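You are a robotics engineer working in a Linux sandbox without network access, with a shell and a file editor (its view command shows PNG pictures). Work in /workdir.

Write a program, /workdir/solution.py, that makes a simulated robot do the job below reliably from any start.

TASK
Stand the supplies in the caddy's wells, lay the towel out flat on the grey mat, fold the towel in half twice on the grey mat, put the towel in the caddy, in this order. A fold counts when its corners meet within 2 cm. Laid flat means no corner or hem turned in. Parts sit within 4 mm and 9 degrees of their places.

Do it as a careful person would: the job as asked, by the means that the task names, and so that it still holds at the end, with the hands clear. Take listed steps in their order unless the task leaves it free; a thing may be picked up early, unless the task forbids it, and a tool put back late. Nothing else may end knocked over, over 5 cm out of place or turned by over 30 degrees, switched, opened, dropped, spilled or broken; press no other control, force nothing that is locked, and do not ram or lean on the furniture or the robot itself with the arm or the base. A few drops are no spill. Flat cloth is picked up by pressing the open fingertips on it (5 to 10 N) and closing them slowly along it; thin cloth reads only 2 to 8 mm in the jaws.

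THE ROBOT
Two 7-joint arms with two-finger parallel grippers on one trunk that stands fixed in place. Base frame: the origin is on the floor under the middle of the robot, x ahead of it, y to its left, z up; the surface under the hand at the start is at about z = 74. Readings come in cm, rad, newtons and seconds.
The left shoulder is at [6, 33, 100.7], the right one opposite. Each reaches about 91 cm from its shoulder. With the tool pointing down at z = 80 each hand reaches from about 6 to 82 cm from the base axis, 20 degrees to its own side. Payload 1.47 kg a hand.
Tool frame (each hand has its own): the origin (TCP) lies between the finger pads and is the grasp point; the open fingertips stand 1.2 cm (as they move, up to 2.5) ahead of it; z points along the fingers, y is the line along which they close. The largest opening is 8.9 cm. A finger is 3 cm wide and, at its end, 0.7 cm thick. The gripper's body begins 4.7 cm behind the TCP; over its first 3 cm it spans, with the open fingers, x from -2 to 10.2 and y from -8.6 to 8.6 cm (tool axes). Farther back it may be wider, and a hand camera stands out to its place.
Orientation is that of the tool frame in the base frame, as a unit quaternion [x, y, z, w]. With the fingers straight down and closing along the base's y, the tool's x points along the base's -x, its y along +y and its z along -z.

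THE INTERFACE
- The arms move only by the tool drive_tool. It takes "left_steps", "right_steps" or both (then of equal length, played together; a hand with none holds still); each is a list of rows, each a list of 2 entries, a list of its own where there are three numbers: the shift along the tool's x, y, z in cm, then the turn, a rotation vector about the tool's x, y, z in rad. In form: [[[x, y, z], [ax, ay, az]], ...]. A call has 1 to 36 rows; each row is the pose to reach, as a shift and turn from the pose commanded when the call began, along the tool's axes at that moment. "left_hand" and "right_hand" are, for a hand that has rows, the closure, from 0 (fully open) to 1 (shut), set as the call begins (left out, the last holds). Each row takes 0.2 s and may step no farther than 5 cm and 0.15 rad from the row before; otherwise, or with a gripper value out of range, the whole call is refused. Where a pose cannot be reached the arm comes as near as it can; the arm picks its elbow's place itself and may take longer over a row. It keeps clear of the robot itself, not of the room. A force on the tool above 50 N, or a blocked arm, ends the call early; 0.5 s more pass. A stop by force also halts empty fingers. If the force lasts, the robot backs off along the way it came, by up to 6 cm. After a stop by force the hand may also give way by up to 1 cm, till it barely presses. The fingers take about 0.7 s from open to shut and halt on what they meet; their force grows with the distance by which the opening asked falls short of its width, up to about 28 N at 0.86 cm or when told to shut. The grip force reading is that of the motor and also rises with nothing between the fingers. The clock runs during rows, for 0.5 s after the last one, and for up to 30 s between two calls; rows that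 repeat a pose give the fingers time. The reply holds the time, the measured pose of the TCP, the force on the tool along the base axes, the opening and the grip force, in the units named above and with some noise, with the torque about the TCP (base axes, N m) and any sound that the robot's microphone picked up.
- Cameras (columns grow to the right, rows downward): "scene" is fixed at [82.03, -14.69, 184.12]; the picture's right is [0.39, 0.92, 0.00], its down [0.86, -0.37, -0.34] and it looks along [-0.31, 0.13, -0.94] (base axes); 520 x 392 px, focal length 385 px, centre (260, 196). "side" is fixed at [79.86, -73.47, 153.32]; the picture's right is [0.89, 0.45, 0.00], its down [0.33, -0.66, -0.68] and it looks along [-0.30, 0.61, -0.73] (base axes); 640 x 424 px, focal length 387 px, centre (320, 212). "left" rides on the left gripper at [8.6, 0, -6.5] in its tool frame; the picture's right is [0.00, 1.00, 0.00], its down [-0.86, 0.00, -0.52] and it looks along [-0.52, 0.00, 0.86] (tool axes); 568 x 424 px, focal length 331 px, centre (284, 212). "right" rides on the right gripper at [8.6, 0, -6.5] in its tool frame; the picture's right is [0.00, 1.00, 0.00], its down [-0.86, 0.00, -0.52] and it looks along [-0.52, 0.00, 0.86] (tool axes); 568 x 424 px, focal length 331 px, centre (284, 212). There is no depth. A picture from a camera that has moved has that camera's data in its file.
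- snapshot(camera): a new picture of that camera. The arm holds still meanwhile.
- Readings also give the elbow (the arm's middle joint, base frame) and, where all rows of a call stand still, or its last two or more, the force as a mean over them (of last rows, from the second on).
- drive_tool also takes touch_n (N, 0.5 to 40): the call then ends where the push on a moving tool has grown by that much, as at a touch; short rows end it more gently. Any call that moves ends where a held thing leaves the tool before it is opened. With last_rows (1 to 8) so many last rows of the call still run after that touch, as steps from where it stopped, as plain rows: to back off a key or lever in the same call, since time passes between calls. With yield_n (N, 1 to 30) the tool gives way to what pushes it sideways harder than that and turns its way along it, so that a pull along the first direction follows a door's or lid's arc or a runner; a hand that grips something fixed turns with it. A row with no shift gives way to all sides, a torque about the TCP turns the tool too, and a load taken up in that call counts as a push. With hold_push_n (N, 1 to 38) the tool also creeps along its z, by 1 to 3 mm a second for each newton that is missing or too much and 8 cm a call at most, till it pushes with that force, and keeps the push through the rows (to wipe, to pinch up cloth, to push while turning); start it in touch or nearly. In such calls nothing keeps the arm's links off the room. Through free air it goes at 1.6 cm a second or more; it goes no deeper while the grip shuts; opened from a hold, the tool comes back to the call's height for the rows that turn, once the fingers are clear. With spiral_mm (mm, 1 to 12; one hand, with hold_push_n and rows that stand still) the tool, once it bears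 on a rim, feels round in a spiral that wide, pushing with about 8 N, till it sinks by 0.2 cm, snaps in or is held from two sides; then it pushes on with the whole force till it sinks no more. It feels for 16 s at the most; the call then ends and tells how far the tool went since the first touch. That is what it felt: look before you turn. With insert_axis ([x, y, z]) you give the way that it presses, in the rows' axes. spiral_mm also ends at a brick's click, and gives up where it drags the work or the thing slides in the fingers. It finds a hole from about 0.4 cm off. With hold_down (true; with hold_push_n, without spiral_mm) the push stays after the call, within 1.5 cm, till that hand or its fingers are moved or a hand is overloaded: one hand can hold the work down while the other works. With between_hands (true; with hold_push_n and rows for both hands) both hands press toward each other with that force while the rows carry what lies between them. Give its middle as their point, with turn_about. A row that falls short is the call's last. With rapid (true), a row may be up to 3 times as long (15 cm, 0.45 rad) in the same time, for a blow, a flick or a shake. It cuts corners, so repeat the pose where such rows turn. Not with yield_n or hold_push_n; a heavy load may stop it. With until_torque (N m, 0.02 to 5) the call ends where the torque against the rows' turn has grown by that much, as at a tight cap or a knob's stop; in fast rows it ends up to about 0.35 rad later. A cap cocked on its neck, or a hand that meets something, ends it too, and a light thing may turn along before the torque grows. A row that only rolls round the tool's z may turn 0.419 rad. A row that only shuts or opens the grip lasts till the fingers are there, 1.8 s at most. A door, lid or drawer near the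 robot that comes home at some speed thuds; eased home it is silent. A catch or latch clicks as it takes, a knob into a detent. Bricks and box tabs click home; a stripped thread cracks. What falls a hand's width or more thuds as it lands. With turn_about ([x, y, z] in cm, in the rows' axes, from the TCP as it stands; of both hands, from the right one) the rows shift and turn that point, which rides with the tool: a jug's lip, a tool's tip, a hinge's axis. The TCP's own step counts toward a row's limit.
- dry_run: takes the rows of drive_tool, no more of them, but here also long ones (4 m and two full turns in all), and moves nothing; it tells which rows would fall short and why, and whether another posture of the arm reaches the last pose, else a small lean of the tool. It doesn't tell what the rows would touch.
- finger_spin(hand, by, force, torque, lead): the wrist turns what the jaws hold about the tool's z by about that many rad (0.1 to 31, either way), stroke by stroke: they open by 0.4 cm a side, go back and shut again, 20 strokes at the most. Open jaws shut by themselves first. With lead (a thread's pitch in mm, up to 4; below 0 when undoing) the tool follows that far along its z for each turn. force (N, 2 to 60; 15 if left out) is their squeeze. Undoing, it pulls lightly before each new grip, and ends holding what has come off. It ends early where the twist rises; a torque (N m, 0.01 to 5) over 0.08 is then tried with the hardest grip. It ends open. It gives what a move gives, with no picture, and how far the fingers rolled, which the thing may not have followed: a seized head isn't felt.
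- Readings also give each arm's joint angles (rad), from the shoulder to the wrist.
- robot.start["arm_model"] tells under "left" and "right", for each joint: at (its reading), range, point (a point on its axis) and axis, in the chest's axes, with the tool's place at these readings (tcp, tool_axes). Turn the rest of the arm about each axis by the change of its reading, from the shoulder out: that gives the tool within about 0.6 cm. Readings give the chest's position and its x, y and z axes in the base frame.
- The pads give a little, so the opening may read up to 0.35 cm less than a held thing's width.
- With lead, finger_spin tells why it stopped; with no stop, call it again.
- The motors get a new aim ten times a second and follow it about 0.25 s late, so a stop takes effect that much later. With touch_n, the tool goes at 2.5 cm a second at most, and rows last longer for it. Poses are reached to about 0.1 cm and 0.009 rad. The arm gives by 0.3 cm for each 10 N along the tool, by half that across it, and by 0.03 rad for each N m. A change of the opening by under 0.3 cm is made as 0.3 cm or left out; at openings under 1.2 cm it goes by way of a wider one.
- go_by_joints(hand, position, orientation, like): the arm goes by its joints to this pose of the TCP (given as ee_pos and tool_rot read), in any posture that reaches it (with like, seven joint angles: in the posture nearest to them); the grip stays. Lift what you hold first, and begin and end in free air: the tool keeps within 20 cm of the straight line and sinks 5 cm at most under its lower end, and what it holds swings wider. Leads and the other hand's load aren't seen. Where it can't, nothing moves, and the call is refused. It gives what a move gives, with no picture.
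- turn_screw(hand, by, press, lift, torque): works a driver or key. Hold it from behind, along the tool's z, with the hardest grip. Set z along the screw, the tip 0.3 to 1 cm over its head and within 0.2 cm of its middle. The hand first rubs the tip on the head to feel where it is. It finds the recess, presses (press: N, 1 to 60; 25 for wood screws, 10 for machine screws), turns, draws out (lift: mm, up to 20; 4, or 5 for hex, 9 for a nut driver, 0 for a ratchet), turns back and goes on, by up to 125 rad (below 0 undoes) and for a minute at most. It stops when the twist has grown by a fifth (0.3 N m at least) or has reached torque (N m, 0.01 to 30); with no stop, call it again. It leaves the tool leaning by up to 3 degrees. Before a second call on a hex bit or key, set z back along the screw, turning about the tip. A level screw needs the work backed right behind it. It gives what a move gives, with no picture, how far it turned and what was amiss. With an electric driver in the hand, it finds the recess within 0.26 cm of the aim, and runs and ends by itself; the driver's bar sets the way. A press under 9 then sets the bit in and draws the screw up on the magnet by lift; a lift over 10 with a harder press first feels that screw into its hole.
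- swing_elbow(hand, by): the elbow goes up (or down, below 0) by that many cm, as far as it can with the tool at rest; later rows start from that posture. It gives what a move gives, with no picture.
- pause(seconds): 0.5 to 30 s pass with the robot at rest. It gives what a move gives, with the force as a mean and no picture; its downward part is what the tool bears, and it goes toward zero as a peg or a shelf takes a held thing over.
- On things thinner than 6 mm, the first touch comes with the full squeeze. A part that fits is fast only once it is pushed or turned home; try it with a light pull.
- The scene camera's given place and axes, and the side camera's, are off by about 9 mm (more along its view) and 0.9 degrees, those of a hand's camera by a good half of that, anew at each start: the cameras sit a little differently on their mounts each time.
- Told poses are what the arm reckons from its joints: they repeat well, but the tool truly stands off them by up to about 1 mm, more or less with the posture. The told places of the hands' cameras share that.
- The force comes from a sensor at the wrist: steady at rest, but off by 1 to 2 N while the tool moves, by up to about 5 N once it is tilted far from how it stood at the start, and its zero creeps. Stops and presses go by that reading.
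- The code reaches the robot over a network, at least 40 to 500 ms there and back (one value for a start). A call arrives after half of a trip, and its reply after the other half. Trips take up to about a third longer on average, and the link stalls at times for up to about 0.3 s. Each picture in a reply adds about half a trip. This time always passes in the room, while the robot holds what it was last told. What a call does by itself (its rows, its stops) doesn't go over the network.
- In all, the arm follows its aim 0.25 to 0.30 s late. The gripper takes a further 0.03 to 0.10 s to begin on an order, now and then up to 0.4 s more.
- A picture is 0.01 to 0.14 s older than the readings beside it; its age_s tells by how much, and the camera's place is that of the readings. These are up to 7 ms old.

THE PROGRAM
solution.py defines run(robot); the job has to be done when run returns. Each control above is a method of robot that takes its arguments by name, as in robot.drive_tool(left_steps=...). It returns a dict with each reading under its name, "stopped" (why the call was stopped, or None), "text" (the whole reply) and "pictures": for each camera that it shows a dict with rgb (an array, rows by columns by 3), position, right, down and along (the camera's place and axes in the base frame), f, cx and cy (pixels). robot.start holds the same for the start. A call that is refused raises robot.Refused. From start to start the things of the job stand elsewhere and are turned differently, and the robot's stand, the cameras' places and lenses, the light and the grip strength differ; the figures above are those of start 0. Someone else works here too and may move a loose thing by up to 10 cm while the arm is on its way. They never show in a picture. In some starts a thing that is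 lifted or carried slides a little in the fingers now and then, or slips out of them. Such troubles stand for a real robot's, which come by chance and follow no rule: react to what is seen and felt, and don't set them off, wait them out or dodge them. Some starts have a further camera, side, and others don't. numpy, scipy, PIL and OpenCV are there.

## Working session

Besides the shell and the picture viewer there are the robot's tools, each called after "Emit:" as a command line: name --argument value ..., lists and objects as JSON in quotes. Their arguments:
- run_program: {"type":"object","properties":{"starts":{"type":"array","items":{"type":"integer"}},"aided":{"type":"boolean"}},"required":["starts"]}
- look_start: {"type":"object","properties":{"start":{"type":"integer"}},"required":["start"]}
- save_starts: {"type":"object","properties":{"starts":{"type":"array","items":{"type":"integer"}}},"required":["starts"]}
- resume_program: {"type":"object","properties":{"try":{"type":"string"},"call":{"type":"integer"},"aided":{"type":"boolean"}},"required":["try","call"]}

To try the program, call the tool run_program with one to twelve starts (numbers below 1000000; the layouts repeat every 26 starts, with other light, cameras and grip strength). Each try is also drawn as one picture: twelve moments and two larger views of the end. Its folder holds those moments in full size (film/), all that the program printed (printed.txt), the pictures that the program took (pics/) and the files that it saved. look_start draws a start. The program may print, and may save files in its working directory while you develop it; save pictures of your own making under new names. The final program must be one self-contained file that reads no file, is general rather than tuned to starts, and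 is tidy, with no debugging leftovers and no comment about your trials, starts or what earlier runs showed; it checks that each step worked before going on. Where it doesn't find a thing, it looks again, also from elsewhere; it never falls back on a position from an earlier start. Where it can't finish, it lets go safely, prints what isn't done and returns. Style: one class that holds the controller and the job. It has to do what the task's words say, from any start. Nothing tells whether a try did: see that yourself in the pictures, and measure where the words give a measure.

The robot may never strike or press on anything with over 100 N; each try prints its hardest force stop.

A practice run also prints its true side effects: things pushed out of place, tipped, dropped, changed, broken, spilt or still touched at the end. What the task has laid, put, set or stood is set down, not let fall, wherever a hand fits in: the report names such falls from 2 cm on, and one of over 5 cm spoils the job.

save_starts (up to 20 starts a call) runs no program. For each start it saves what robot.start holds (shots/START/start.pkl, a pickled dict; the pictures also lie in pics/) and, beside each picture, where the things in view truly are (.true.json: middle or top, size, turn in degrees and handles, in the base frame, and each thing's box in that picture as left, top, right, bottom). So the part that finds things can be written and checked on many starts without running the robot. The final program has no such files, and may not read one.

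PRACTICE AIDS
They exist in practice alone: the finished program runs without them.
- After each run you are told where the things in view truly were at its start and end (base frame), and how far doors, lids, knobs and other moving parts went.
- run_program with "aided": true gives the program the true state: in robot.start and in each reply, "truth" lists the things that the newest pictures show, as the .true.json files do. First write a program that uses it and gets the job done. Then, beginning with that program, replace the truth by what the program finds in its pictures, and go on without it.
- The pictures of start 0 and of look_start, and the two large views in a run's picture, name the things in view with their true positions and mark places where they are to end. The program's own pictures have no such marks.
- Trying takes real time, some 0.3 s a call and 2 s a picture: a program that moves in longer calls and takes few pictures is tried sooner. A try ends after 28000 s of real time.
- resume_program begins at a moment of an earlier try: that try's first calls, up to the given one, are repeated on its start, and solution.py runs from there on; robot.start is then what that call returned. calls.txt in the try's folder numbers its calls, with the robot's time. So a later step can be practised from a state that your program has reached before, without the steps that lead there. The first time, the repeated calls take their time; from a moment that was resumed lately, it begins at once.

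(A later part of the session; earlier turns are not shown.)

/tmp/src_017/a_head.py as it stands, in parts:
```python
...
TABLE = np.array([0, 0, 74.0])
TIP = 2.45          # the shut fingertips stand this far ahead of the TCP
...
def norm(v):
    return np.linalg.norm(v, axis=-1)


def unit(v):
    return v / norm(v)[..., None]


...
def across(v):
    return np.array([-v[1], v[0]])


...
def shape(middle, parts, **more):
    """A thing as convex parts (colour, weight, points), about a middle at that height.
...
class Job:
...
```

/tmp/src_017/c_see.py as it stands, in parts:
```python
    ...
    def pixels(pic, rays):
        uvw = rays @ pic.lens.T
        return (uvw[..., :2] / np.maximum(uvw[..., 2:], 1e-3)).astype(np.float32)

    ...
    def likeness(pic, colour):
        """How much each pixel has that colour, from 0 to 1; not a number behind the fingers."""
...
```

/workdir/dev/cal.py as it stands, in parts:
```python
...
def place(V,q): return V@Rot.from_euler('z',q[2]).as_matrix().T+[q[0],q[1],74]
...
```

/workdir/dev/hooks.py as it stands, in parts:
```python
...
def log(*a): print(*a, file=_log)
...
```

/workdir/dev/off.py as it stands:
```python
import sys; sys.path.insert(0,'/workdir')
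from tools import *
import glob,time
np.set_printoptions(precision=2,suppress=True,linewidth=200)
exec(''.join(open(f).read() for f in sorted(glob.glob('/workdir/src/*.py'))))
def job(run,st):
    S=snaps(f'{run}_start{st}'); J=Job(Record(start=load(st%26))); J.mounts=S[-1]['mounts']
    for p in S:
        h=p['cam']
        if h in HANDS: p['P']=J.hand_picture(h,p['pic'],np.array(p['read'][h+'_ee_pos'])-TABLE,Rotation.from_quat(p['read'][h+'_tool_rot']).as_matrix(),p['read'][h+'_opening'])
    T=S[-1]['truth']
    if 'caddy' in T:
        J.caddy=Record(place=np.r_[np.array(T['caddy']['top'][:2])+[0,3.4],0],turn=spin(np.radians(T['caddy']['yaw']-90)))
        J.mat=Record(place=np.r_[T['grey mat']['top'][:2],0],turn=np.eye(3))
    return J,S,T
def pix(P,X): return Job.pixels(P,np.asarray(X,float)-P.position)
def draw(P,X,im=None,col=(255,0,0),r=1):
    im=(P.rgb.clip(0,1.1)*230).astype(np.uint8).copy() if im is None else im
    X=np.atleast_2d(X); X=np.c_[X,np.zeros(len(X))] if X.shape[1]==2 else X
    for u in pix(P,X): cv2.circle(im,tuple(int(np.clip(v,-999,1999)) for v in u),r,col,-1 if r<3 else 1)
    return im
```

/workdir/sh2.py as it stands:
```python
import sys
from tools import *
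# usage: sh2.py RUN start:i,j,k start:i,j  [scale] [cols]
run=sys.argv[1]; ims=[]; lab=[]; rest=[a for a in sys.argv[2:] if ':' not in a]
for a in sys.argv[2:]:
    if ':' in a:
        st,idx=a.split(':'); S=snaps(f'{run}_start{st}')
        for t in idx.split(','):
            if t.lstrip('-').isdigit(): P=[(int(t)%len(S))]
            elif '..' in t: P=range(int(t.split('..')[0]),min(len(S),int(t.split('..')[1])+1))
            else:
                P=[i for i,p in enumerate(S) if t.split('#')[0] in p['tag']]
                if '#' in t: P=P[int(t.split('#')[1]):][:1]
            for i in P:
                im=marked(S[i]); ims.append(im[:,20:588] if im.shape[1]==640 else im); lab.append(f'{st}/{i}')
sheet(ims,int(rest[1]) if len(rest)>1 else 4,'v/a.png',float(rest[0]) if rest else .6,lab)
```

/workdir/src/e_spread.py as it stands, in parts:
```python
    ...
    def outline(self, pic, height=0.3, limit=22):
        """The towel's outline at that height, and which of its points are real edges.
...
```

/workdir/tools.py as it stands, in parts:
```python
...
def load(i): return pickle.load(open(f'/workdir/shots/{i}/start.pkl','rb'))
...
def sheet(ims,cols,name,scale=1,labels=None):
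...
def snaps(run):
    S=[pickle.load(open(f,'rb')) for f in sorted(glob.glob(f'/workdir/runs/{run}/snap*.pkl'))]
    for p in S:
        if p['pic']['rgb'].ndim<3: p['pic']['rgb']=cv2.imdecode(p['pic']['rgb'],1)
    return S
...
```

View /workdir/v/a.png

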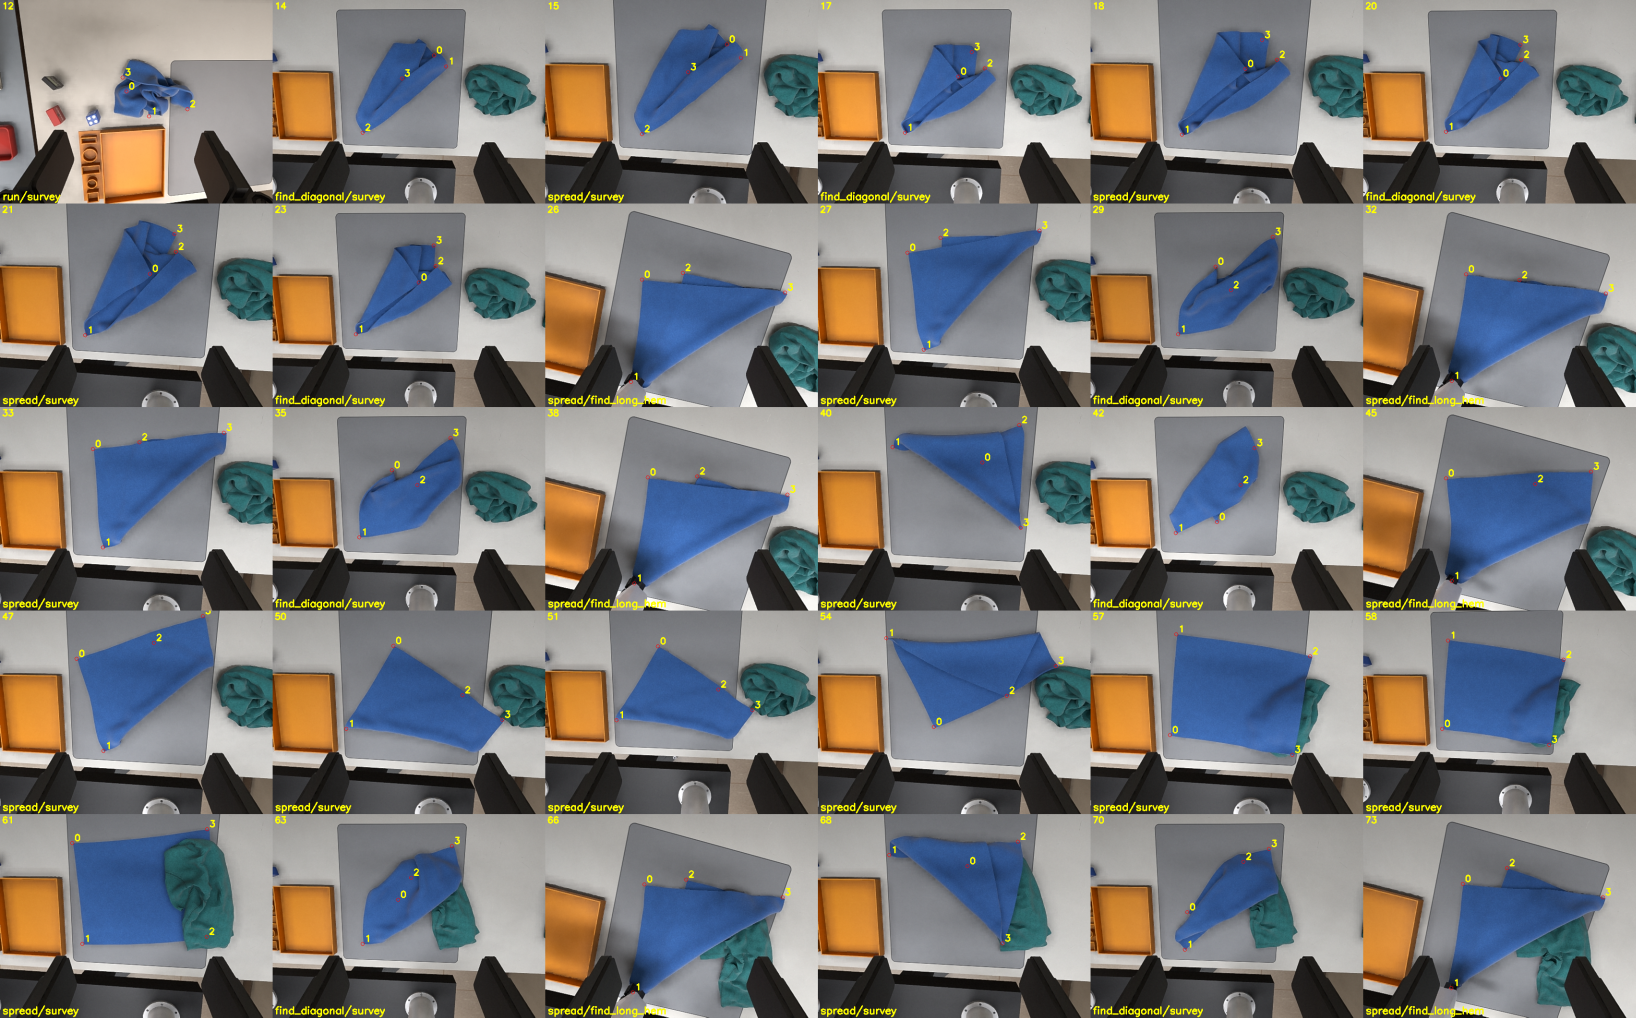

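```bash
cd /workdir && cat > /tmp/t.py <<'E'
exec(open('/workdir/dev/off.py').read())
ims=[];lab=[]
for run,sts in (('018',(0,2,4,13,20,24,5)),('017',(0,13,2,4,7))):
  for st in sts:
    J,S,T=job(run,st); side=1 if J.mat.place[1]<0 else -1
    for i,p in enumerate(S):
        if p['tag'].endswith('find_long_hem'):
            C=np.array(p['truth']['towel']['own_corners'])-TABLE
            nxt=[q['truth']['towel']['lies_open'] for q in S[i+1:] if 'survey' in q['tag']][:1]
            # top view
            g=np.stack(np.meshgrid(np.linspace(-28,28,330),np.linspace(30,-26,330)),-1)
            X=np.dstack([g[...,1]+J.mat.place[0],-g[...,0]*side+J.mat.place[1],np.full(g.shape[:2],.5)])
            uv=pix(p['P'],X); im=cv2.remap((p['P'].rgb.clip(0,1)**.7*255).astype(np.uint8),uv,None,cv2.INTER_LINEAR)
            for c in C:
                u=(int((-(c[1]-J.mat.place[1])*side+28)*330/56),int((30-(c[0]-J.mat.place[0]))*330/56)); cv2.circle(im,u,4,(255,0,0),1)
            ims.append(im); lab.append(f'{st}/{i} {nxt}')
print(len(ims)); sheet(ims[:35],7,'v/a.png',0.72,lab)
E
python3 /tmp/t.py
```

```text
40
```

View /workdir/v/a.png

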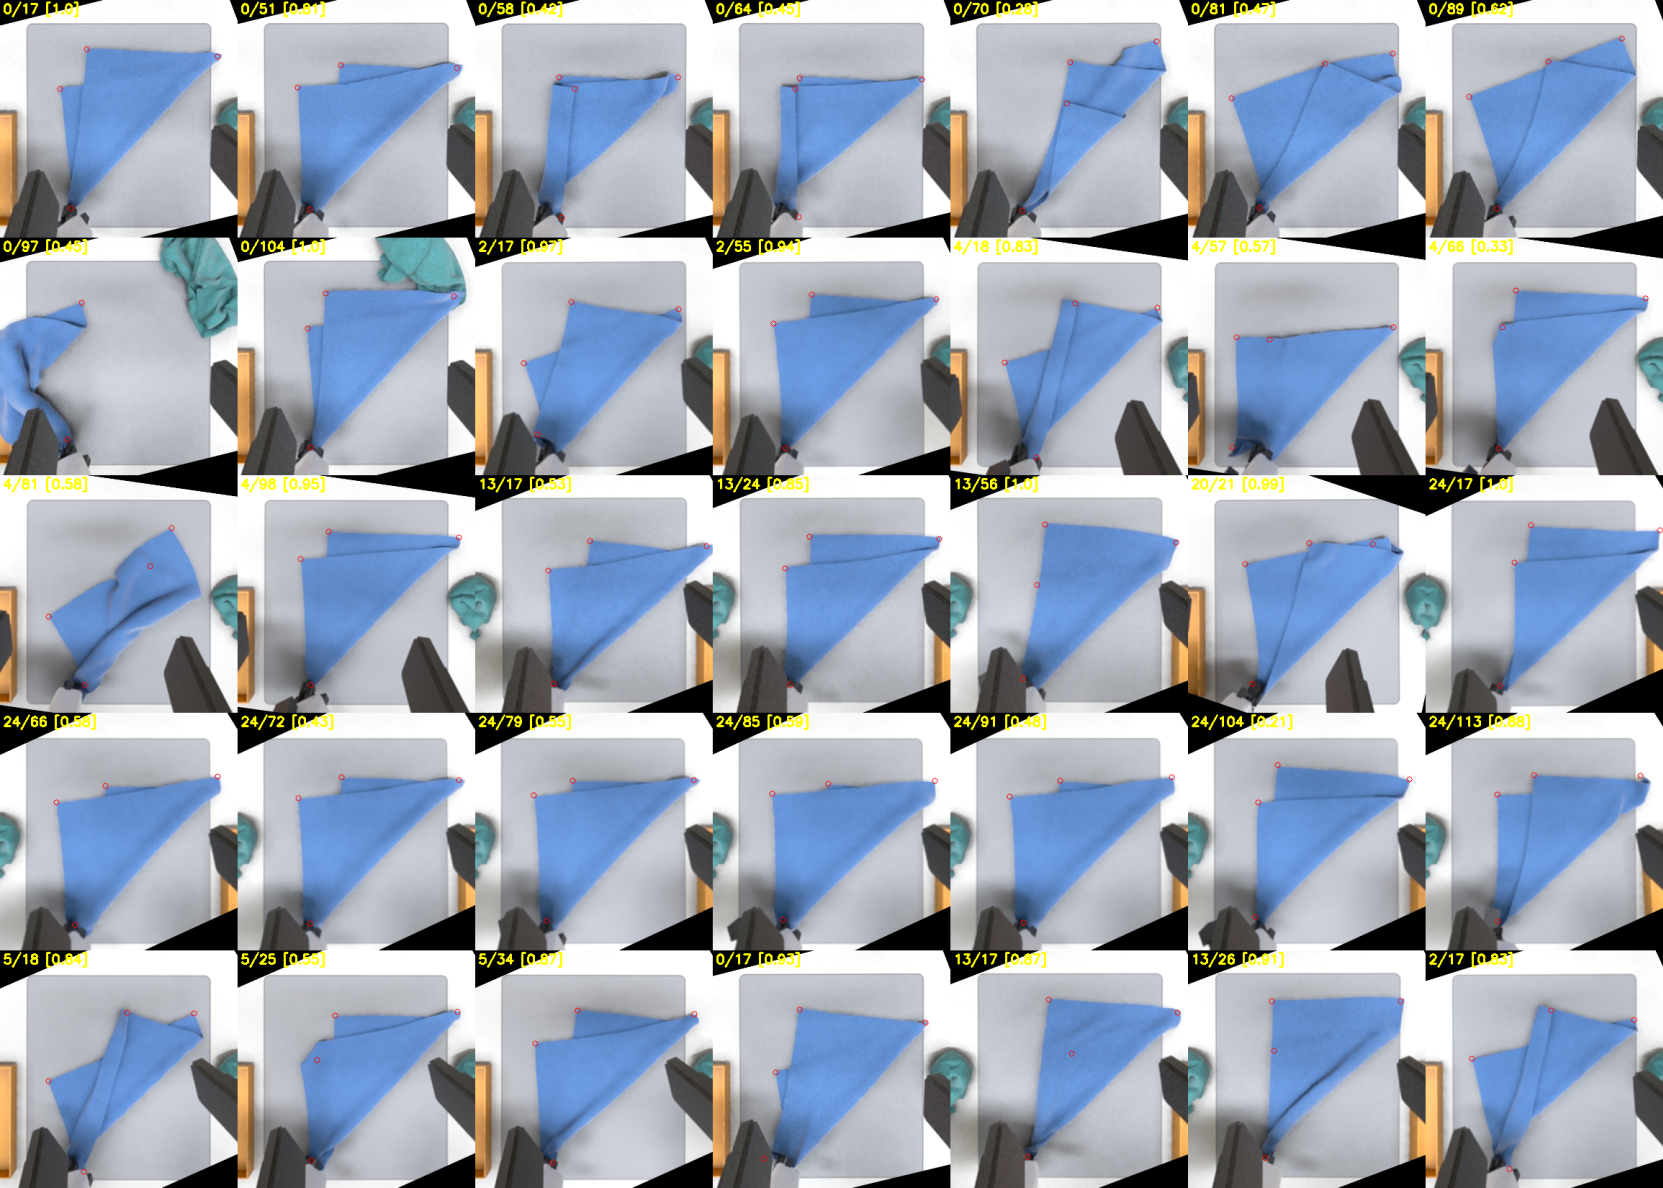

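```bash
cd /workdir && cat > /tmp/t2.py <<'E'
exec(open('/workdir/dev/off.py').read())
def showing(pic,a,b):
    if 'edge' not in pic.likeness:
        g=np.log(cv2.GaussianBlur(pic.rgb.astype(np.float32).sum(2),(0,0),0.7)+0.05)
        e=np.hypot(*np.gradient(g)); pic.likeness['edge']=e/np.median(e[Job.likeness(pic,'blue')>0.5])
    marks=a+np.linspace(.25,.85,25)[:,None,None]*(b-a)+np.linspace(-1.2,1.2,25)[:,None]*across(unit(b-a))
    uv=Job.pixels(pic,np.insert(marks,2,0.7,-1)-pic.position)
    v=cv2.remap(pic.likeness['edge'].astype(np.float32),uv,None,cv2.INTER_LINEAR).max(1)
    return np.percentile(v,20),np.median(v)
for run,sts in (('018',(0,2,4,13,20,24,5,7)),('017',(0,13,2,4,7))):
  for st in sts:
    J,S,T=job(run,st); side=1 if J.mat.place[1]<0 else -1; O='left' if side>0 else 'right'
    along=np.array([.707,-.707*side]); out=np.array([.707,.707*side]); L=[]
    for i,p in enumerate(S):
        if p['tag'].endswith('find_long_hem') and not(st==7 and i>60):
            pts=J.outline(p['P']).points; A=np.array(p['read'][O+'_ee_pos'][:2]); ax=Rotation.from_quat(p['read'][O+'_tool_rot']).as_matrix(); A=A+TIP*ax[:2,2]
            d=norm(pts-A); C=pts[np.argmax(pts@along+.3*pts@out)]
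            B=pts[np.argmax(pts@out-99*(d>34))]; D=pts[np.argmax(pts@out-99*(d<35))]
            L.append(f"{st}/{i} AD {norm(A-D):.0f} %.1f/%.1f BC {norm(B-C):.0f} %.1f/%.1f"%(*showing(p['P'],A,D),*showing(p['P'],B,C)))
    print(' | '.join(L))
E
python3 /tmp/t2.py; python3 sh2.py 018 0:89..98 0.5 5
```

```text
0/17 AD 38 5.2/6.0 BC 39 1.4/1.8 | 0/51 AD 35 1.3/1.6 BC 39 9.2/10.9 | 0/58 AD 35 1.2/1.5 BC 28 5.4/8.4 | 0/64 AD 35 1.3/1.5 BC 34 8.7/10.8 | 0/70 AD 37 2.4/3.7 BC 22 3.8/8.1 | 0/81 AD 35 3.3/3.8 BC 39 3.0/4.1 | 0/89 AD 37 7.0/7.5 BC 38 3.7/4.9 | 0/97 AD 33 1.7/5.1 BC 23 5.3/10.9 | 0/104 AD 37 5.6/6.2 BC 34 1.5/2.5
2/17 AD 35 1.2/1.7 BC 26 4.4/5.4 | 2/55 AD 36 1.2/1.4 BC 39 11.1/13.2
4/18 AD 36 7.6/9.0 BC 38 1.4/1.9 | 4/57 AD 35 1.2/1.4 BC 37 14.1/20.3 | 4/66 AD 37 1.4/1.6 BC 31 1.4/1.8 | 4/81 AD 35 1.9/2.6 BC 35 4.1/5.7 | 4/98 AD 36 1.3/1.6 BC 38 9.4/11.5
13/17 AD 35 1.4/1.6 BC 39 6.3/7.9 | 13/24 AD 35 1.2/1.7 BC 31 4.0/5.2 | 13/56 AD 38 4.3/4.8 BC 32 1.4/1.6
20/21 AD 35 5.1/6.9 BC 35 3.6/7.2
24/17 AD 38 3.3/6.5 BC 31 1.8/2.3 | 24/66 AD 35 1.1/1.3 BC 39 7.2/8.3 | 24/72 AD 35 1.1/1.3 BC 39 9.7/11.0 | 24/79 AD 35 1.2/1.3 BC 39 8.5/10.6 | 24/85 AD 35 1.2/1.5 BC 38 6.5/6.8 | 24/91 AD 35 1.2/1.6 BC 39 7.2/9.2 | 24/104 AD 37 1.1/1.4 BC 32 1.4/1.6 | 24/113 AD 36 1.6/2.5 BC 35 1.5/2.0
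5/18 AD 37 5.2/7.2 BC 38 1.3/2.7 | 5/25 AD 35 1.4/1.7 BC 30 5.5/6.5 | 5/34 AD 36 1.2/1.5 BC 39 11.3/12.4
7/26 AD 35 1.3/1.6 BC 39 9.7/12.5 | 7/32 AD 35 1.2/1.4 BC 38 6.5/11.8 | 7/38 AD 35 1.4/1.6 BC 38 8.3/12.5 | 7/45 AD 35 1.4/1.8 BC 39 4.8/5.4
0/17 AD 36 4.6/6.2 BC 31 3.4/4.5
13/17 AD 38 3.5/4.3 BC 31 1.3/1.7 | 13/26 AD 37 4.0/4.9 BC 31 1.4/1.6
2/17 AD 37 6.6/8.4 BC 40 1.5/1.6 | 2/25 AD 36 4.4/5.6 BC 30 1.3/1.5 | 2/33 AD 38 4.3/5.2 BC 30 1.4/1.6
4/17 AD 36 7.2/8.8 BC 26 4.4/5.5
7/23 AD 36 1.4/1.6 BC 37 5.8/6.8 | 7/31 AD 35 1.5/1.8 BC 39 11.0/12.9
```

View /workdir/v/a.png

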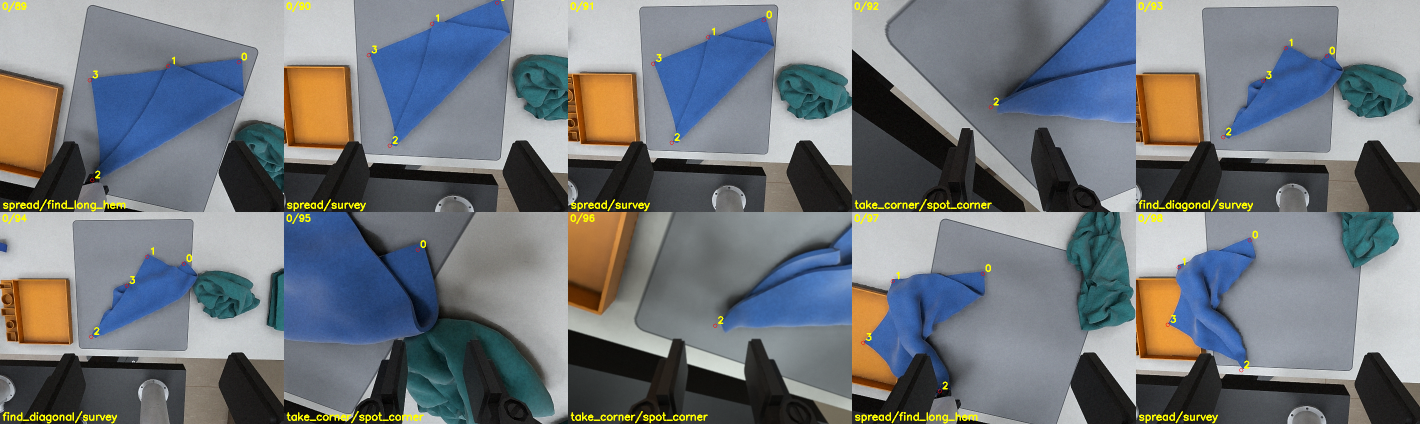

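```bash
cd /workdir; grep -B2 "^SHORT" runs/018_start20/log.txt | cut -c1-260 | head -20; grep -B1 "^SHORT" runs/018_start4/log.txt | cut -c1-230 | head -12; grep -B4 -A2 -i "force" runs/018_start20/log.txt | grep -v SHORT | cut -c1-240 | head -12; python3 - <<'E'
from tools import *
for st in (20,24):
    last=None
    for i,p in enumerate(snaps(f'018_start{st}')):
        t=p['truth'].get('caddy')
        if t and t['top']!=last: print(st,i,p['tag'],t['top'],t['yaw'],p['read']['t']); last=t['top']
E
```

```text
   drive l n=10 t=249 o=None>3.51 [ 27.97 -34.52   0.93   1.58   0.01  -0.02] F [-0.2  0.5 -0.4] q [-1.7 -1.1  2.9  0.9  0.3  1.1 -0.4] 
   drive r n=10 t=249 o=None>3.48 [ 26.26 -71.94   0.92   1.58  -0.     0.  ] F [-0.1  0.1  0.2] q [-0.9  0.3 -0.1  2.4  0.1  0.5  0.4] 
SHORT {'left': array([ 22.94, -34.55,  10.93,   1.58,   0.01,  -0.02]), 'right': array([ 22.88, -71.98,  10.9 ,   1.58,  -0.  ,   0.  ])} orque: [-0.03, 0.0, 0.0]|right_opening: 3.48|right_grip_force: 0.0|right_joint angles: [-0.942, 0.257, -0.143, 2.361, 0.07
 <lay True
  drive l n=7 t=251 o=None>3.51 [ 27.93 -34.51   2.92   1.58   0.01  -0.03] F [ 0.   0.2 -0.5] q [-1.8 -1.1  3.   0.9  0.2  1.1 -0.4] 
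SHORT {'left': array([ 27.97, -34.52,  30.  ,   1.58,   0.01,  -0.02])} 704, -0.001, 0.0]|right_ft_force: [-0.1, 0.2, 0.1]|right_ft_torque: [-0.03, -0.01, 0.0]|right_opening: 3.48|right_grip_force: 0.0|right_joint angles: [-0.942, 0.255, -0.143, 2.361, 0.07, 0
--
   drive l n=10 t=360 o=None>3.44 [ 21.68 -34.18   0.91   1.58  -0.    -0.  ] F [ 0.3  0.7 -0.1] q [-1.6 -1.   2.8  1.1  0.4  1.1 -0.4] 
   drive r n=10 t=360 o=None>3.51 [ 21.36 -70.04   0.86   1.58   0.     0.  ] F [-0.4  0.2  0. ] q [-0.2  0.3 -1.   2.5  0.5  0.5  0. ] 
SHORT {'left': array([ 20.94, -34.2 ,  10.91,   1.58,  -0.01,  -0.  ]), 'right': array([ 21.37, -70.01,  10.9 ,   1.58,   0.  ,   0.  ])} ]|right_opening: 3.51|right_grip_force: 0.1|right_joint angles: [-0.176, 0.293, -0.956, 2.48, 0.483, 0.543, 0.031]|right_e
 <lay True
  drive l n=7 t=361 o=None>3.44 [ 21.67 -34.2    0.9    1.58  -0.01  -0.  ] F [ 0.3  0.5 -0.4] q [-1.6 -1.   2.8  1.1  0.4  1.1 -0.4] 
SHORT {'left': array([ 21.68, -34.18,  30.  ,   1.58,  -0.  ,  -0.  ])} |right_ft_force: [-0.1, 0.3, 0.0]|right_ft_torque: [-0.05, -0.04, 0.0]|right_opening: 3.51|right_grip_force: 0.0|right_joint angles: [-0.176, 0.293, -0.956, 2.48, 0.482, 0.543, 0.031]|righ
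  drive l n=5 t=518 o=None>3.05 [ 29.49 -33.19  22.04   0.9    0.04  -0.13] F [ 0.4 -0.3  0. ] q [-1.6 -0.9  2.4  0.9  0.6  1.4 -1.2] 
SHORT {'left': array([ 29.57, -33.18,  30.  ,   0.9 ,   0.  ,  -0.04])} .016]|right_ft_force: [-1.1, 0.0, 0.3]|right_ft_torque: [0.01, -0.14, 0.01]|right_opening: 8.88|right_grip_force: 0.1|right_joint angles: [1.986, 0.466, -2.29
--
   drive r n=23 t=650 o=None>0.27 [ 23.38 -63.01  31.95   2.25   0.     0.  ] F [-0.4  4.7 -0.2] q [ 1.5  0.5 -2.7  2.1  0.2  1.5 -0.4] 
SHORT {'left': array([ 60.47, -25.91,   4.  ,   0.85,   0.  ,   0.  ]), 'right': array([ 60.46, -62.95,   4.  ,   2.25,   0.  ,   0.  ])} ght_opening: 0.27|right_grip_force: 24.7|right_joint angles: [1.511, 0.504, -2.704, 2.128, 0
--
   drive l n=14 t=653 o=None>0.27 [ 36.01 -33.43   5.67   0.83   0.02  -0.11] F [ -6.8 -15.3  14. ] q [-1.8 -1.1  2.7  0.9  0.5  1.1 -1.4] 
SHORT {'left': array([ 36.97, -32.2 ,   4.  ,   0.84,   0.  ,   0.  ])} ce: [7.0, 15.1, -13.8]|right_ft_torque: [0.26, -0.34, -0.17]|right_opening: 0.32|right_grip_force: 25.0|right_joint angles: [1.517, 0.506, -2.7, 2.152, 0.225,
--
    drive l n=24 t=782 o=4.00>4.0 [ 28.83 -20.29  12.26   1.71   0.08  -0.01] F [ 0.4 -0.3 -0.1] q [-1.1 -0.7  2.   1.7  0.7  1.1 -0.7] 
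SHORT {'left': array([ 29.21, -30.1 ,   7.57,   1.41,   0.1 ,  -0.02])} .035]|right_ft_force: [-0.5, 1.0, 0.0]|right_ft_torque: [-0.16, -0.04, 0.01]|right_opening: 0.43|right_grip_force: 25.3|right_joint angles: [0.042, 0.878, -0.
    drive l n=3 t=782 o=None>4.0 [ 28.9  -20.33  12.33   1.71   0.08  -0.02] F [ 0.4 -0.2  0. ] q [-1.1 -0.7  2.   1.7  0.7  1.1 -0.7] 
   drive l n=2 t=248 o=3.50>3.51 [ 27.94 -34.52   1.15   1.58   0.01  -0.02] F [-0.1  0.4 -0.3] q [-1.7 -1.1  2.9  0.9  0.3  1.1 -0.4] 
   drive r n=2 t=248 o=3.50>3.48 [ 27.88 -71.95   1.26   1.58  -0.     0.  ] F [ 0.   0.2 -0.1] q [-0.9  0.3 -0.1  2.3  0.1  0.6  0.5] 
   drive l n=10 t=249 o=None>3.51 [ 27.97 -34.52   0.93   1.58   0.01  -0.02] F [-0.2  0.5 -0.4] q [-1.7 -1.1  2.9  0.9  0.3  1.1 -0.4] 
   drive r n=10 t=249 o=None>3.48 [ 26.26 -71.94   0.92   1.58  -0.     0.  ] F [-0.1  0.1  0.2] q [-0.9  0.3 -0.1  2.4  0.1  0.5  0.4] 
 <lay True
  drive l n=7 t=251 o=None>3.51 [ 27.93 -34.51   2.92   1.58   0.01  -0.03] F [ 0.   0.2 -0.5] q [-1.8 -1.1  3.   0.9  0.2  1.1 -0.4] 
 >go_by_joints left [25.   57.   36.    4.04  0.    0.  ]
 <go_by_joints True
--
   drive l n=2 t=358 o=3.50>3.44 [ 25.94 -34.17   1.3    1.58  -0.01  -0.  ] F [ 0.   0.5 -0.6] q [-1.5 -1.3  2.2  0.9  0.9  1.3 -0.6] 
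   drive r n=2 t=358 o=3.50>3.51 [ 26.37 -69.98   1.22   1.58   0.     0.  ] F [-0.2  0.2  0. ] q [-0.4  0.3 -0.7  2.4  0.3  0.5  0.3] 
   drive l n=10 t=360 o=None>3.44 [ 21.68 -34.18   0.91   1.58  -0.    -0.  ] F [ 0.3  0.7 -0.1] q [-1.6 -1.   2.8  1.1  0.4  1.1 -0.4] 
20 0 quick/prepare [39.5, -19.6, 74.4] 90.0 4.4
20 36 spread/survey [43.0, -17.3, 74.4] 94.0 372.8
20 55 take_corner/spot_corner [40.5, -17.6, 74.4] 88.0 514.9
20 56 stow_try/side_snap [39.0, -17.2, 74.4] 85.0 528.4
24 0 quick/prepare [44.5, 45.4, 74.4] 90.0 4.0
24 78 take_corner/spot_corner [44.5, 45.8, 74.4] 91.0 843.9
24 110 take_corner/spot_corner [44.2, 45.2, 74.4] 89.0 1325.5
24 111 take_corner/spot_corner [43.9, 44.0, 74.4] 86.0 1334.9
24 112 take_corner/spot_corner [43.7, 44.6, 74.4] 87.0 1346.9
```

```bash
cd /workdir && python3 - <<'E'
from tools import *
m=load(0)['arm_model']['left']
for k,v in m.items():
    print(k, [ (j['range']) for j in v] if isinstance(v,list) and isinstance(v[0],dict) else '')
E
grep -n -i "force\|50" runs/018_start20/calls.txt | grep -i stop | cut -c1-200 | head; grep -n "go_by_joints False" -B2 runs/018_start*/log.txt | cut -c1-200 | head -12; sed -n '/t=361/,/t=373/p' runs/018_start20/log.txt | cut -c1-170 | head -12; grep -B2 "^SHORT" runs/018_start4/log.txt | grep drive | cut -c1-140 | head -24; grep -h SNAP runs/018_start5/log.txt | sed -n '1p;13p;30p;53p' | cut -c1-60
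```

```text
at 
range 
point 
axis 
slides 
tcp 
tool_axes 
runs/018_start20/log.txt-399-SHORT {'left': array([ 21.68, -34.18,  30.  ,   1.58,  -0.  ,  -0.  ])} |right_ft_force: [-0.1, 0.3, 0.0]|right_ft_torque: [-0.05, -0.04, 0.0]|right_opening: 3.51|right_gr
runs/018_start20/log.txt-400- >go_by_joints left [25.   57.   36.    4.04  0.    0.  ]
runs/018_start20/log.txt:401: <go_by_joints False
--
runs/018_start4/log.txt-853-SHORT {'left': array([ 28.83, -20.29,  22.  ,   1.71,   0.08,  -0.01])} 035]|right_ft_force: [-0.8, 0.9, 0.0]|right_ft_torque: [-0.14, -0.09, 0.01]|right_opening: 0.43|righ
runs/018_start4/log.txt-854-   >go_by_joints left [ 29.21 -30.1   22.     1.41   0.1   -0.02]
runs/018_start4/log.txt:855:   <go_by_joints False
--
runs/018_start4/log.txt-870-SHORT {'left': array([ 29.21, -20.7 ,  22.  ,   1.7 ,   0.08,  -0.02])} ]|right_ft_force: [-0.4, 0.5, 0.0]|right_ft_torque: [-0.09, -0.02, 0.01]|right_opening: 0.43|right_g
runs/018_start4/log.txt-871-   >go_by_joints left [ 33.02 -29.46  22.     1.41   0.1   -0.03]
runs/018_start4/log.txt:872:   <go_by_joints False
--
  drive l n=7 t=361 o=None>3.44 [ 21.67 -34.2    0.9    1.58  -0.01  -0.  ] F [ 0.3  0.5 -0.4] q [-1.6 -1.   2.8  1.1  0.4  1.1 -0.4] 
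SHORT {'left': array([ 21.68, -34.18,  30.  ,   1.58,  -0.  ,  -0.  ])} |right_ft_force: [-0.1, 0.3, 0.0]|right_ft_torque: [-0.05, -0.04, 0.0]|right_opening: 3.51|right_g
 >go_by_joints left [25.   57.   36.    4.04  0.    0.  ]
 <go_by_joints False
  drive l n=21 t=367 o=None>3.72 [25.1  56.78 36.39  4.04  0.    0.  ] F [ 0.6  0.6 -0.1] q [-2.2  1.3  2.5  2.  -0.8  2.2  1.1] 
  drive r n=25 t=373 o=8.90>8.87 [ 39.47 -45.54  37.69   3.15   0.34  -0.2 ] F [0.1 0.1 0. ] q [ 0.3 -0.8 -0.4  2.3 -0.5  1.3  0.1] 
  drive l n=5 t=518 o=None>3.05 [ 29.49 -33.19  22.04   0.9    0.04  -0.13] F [ 0.4 -0.3  0. ] q [-1.6 -0.9  2.4  0.9  0.6  1.4 -1.2] 
   drive l n=23 t=650 o=None>0.27 [ 23.58 -25.82  33.07   0.84   0.01  -0.02] F [ 0.7 -4.6 -0.9] q [-1.7 -0.6  2.9  0.9  0.1  1.7 -1.1] 
   drive r n=23 t=650 o=None>0.27 [ 23.38 -63.01  31.95   2.25   0.     0.  ] F [-0.4  4.7 -0.2] q [ 1.5  0.5 -2.7  2.1  0.2  1.5 -0.4] 
   drive l n=14 t=653 o=None>0.27 [ 36.01 -33.43   5.67   0.83   0.02  -0.11] F [ -6.8 -15.3  14. ] q [-1.8 -1.1  2.7  0.9  0.5  1.1 -1.4] 
    drive l n=24 t=782 o=4.00>4.0 [ 28.83 -20.29  12.26   1.71   0.08  -0.01] F [ 0.4 -0.3 -0.1] q [-1.1 -0.7  2.   1.7  0.7  1.1 -0.7] 
    drive l n=3 t=782 o=None>4.0 [ 28.9  -20.33  12.33   1.71   0.08  -0.02] F [ 0.4 -0.2  0. ] q [-1.1 -0.7  2.   1.7  0.7  1.1 -0.7] 
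     drive l n=6 t=784 o=4.00>4.0 [ 28.91 -20.34  12.34   1.71   0.08  -0.02] F [ 0.5 -0.2 -0.1] q [-1.1 -0.7  2.   1.7  0.7  1.1 -0.7] touc
     drive l n=2 t=787 o=0>0.0 [ 29.04 -20.4   10.4    1.71   0.08  -0.01] F [ 0.1 -0.3 -0.1] q [-1.1 -0.8  2.1  1.7  0.7  1.1 -0.7] hold_pu
     drive l n=7 t=788 o=None>0.0 [ 29.21 -20.7   10.16   1.7    0.08  -0.02] F [0.1 0.1 0.1] q [-1.1 -0.8  2.1  1.7  0.7  1.1 -0.7] 
    drive l n=6 t=789 o=4.60>4.56 [ 29.21 -20.7   10.15   1.7    0.08  -0.02] F [ 0.2  0.1 -0.1] q [-1.1 -0.8  2.1  1.7  0.7  1.1 -0.7] 
    drive l n=3 t=790 o=None>4.56 [ 29.21 -20.7   10.16   1.7    0.08  -0.02] F [0.2 0.  0.2] q [-1.1 -0.8  2.1  1.7  0.7  1.1 -0.7] 
     drive l n=5 t=791 o=4.60>4.56 [ 29.21 -20.7   10.15   1.7    0.08  -0.02] F [0.2 0.1 0. ] q [-1.1 -0.8  2.1  1.7  0.7  1.1 -0.7] touch_
    drive l n=6 t=797 o=5.20>5.24 [ 33.34 -29.88   5.71   1.41   0.1   -0.02] F [ 0.2 -0.2  0. ] q [-1.5 -1.   2.5  1.2  0.5  1.1 -0.8] 
    drive l n=4 t=798 o=None>5.24 [ 33.35 -29.88   5.71   1.41   0.1   -0.02] F [ 0.3 -0.2  0. ] q [-1.5 -1.   2.5  1.2  0.5  1.1 -0.8] 
     drive r n=4 t=831 o=4.00>4.0 [ 65.52 -56.37   2.83   2.04  -0.08  -0.05] F [-0.1  0.9 -0.1] q [ 0.1  1.  -0.8  1.3  0.6  1.2  0.4] touc
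 SNAP 0 left quick/prepare wall=8 
 SNAP 12 left run/survey wall=97 [21.8 33.8  0.3 10.8 31.5  
  SNAP 29 right spread/survey wall=987 [  9.6  19.4   1.    
  SNAP 52 left stow_try/spot_corner wall=1739 [13.7 20.9  0.
```

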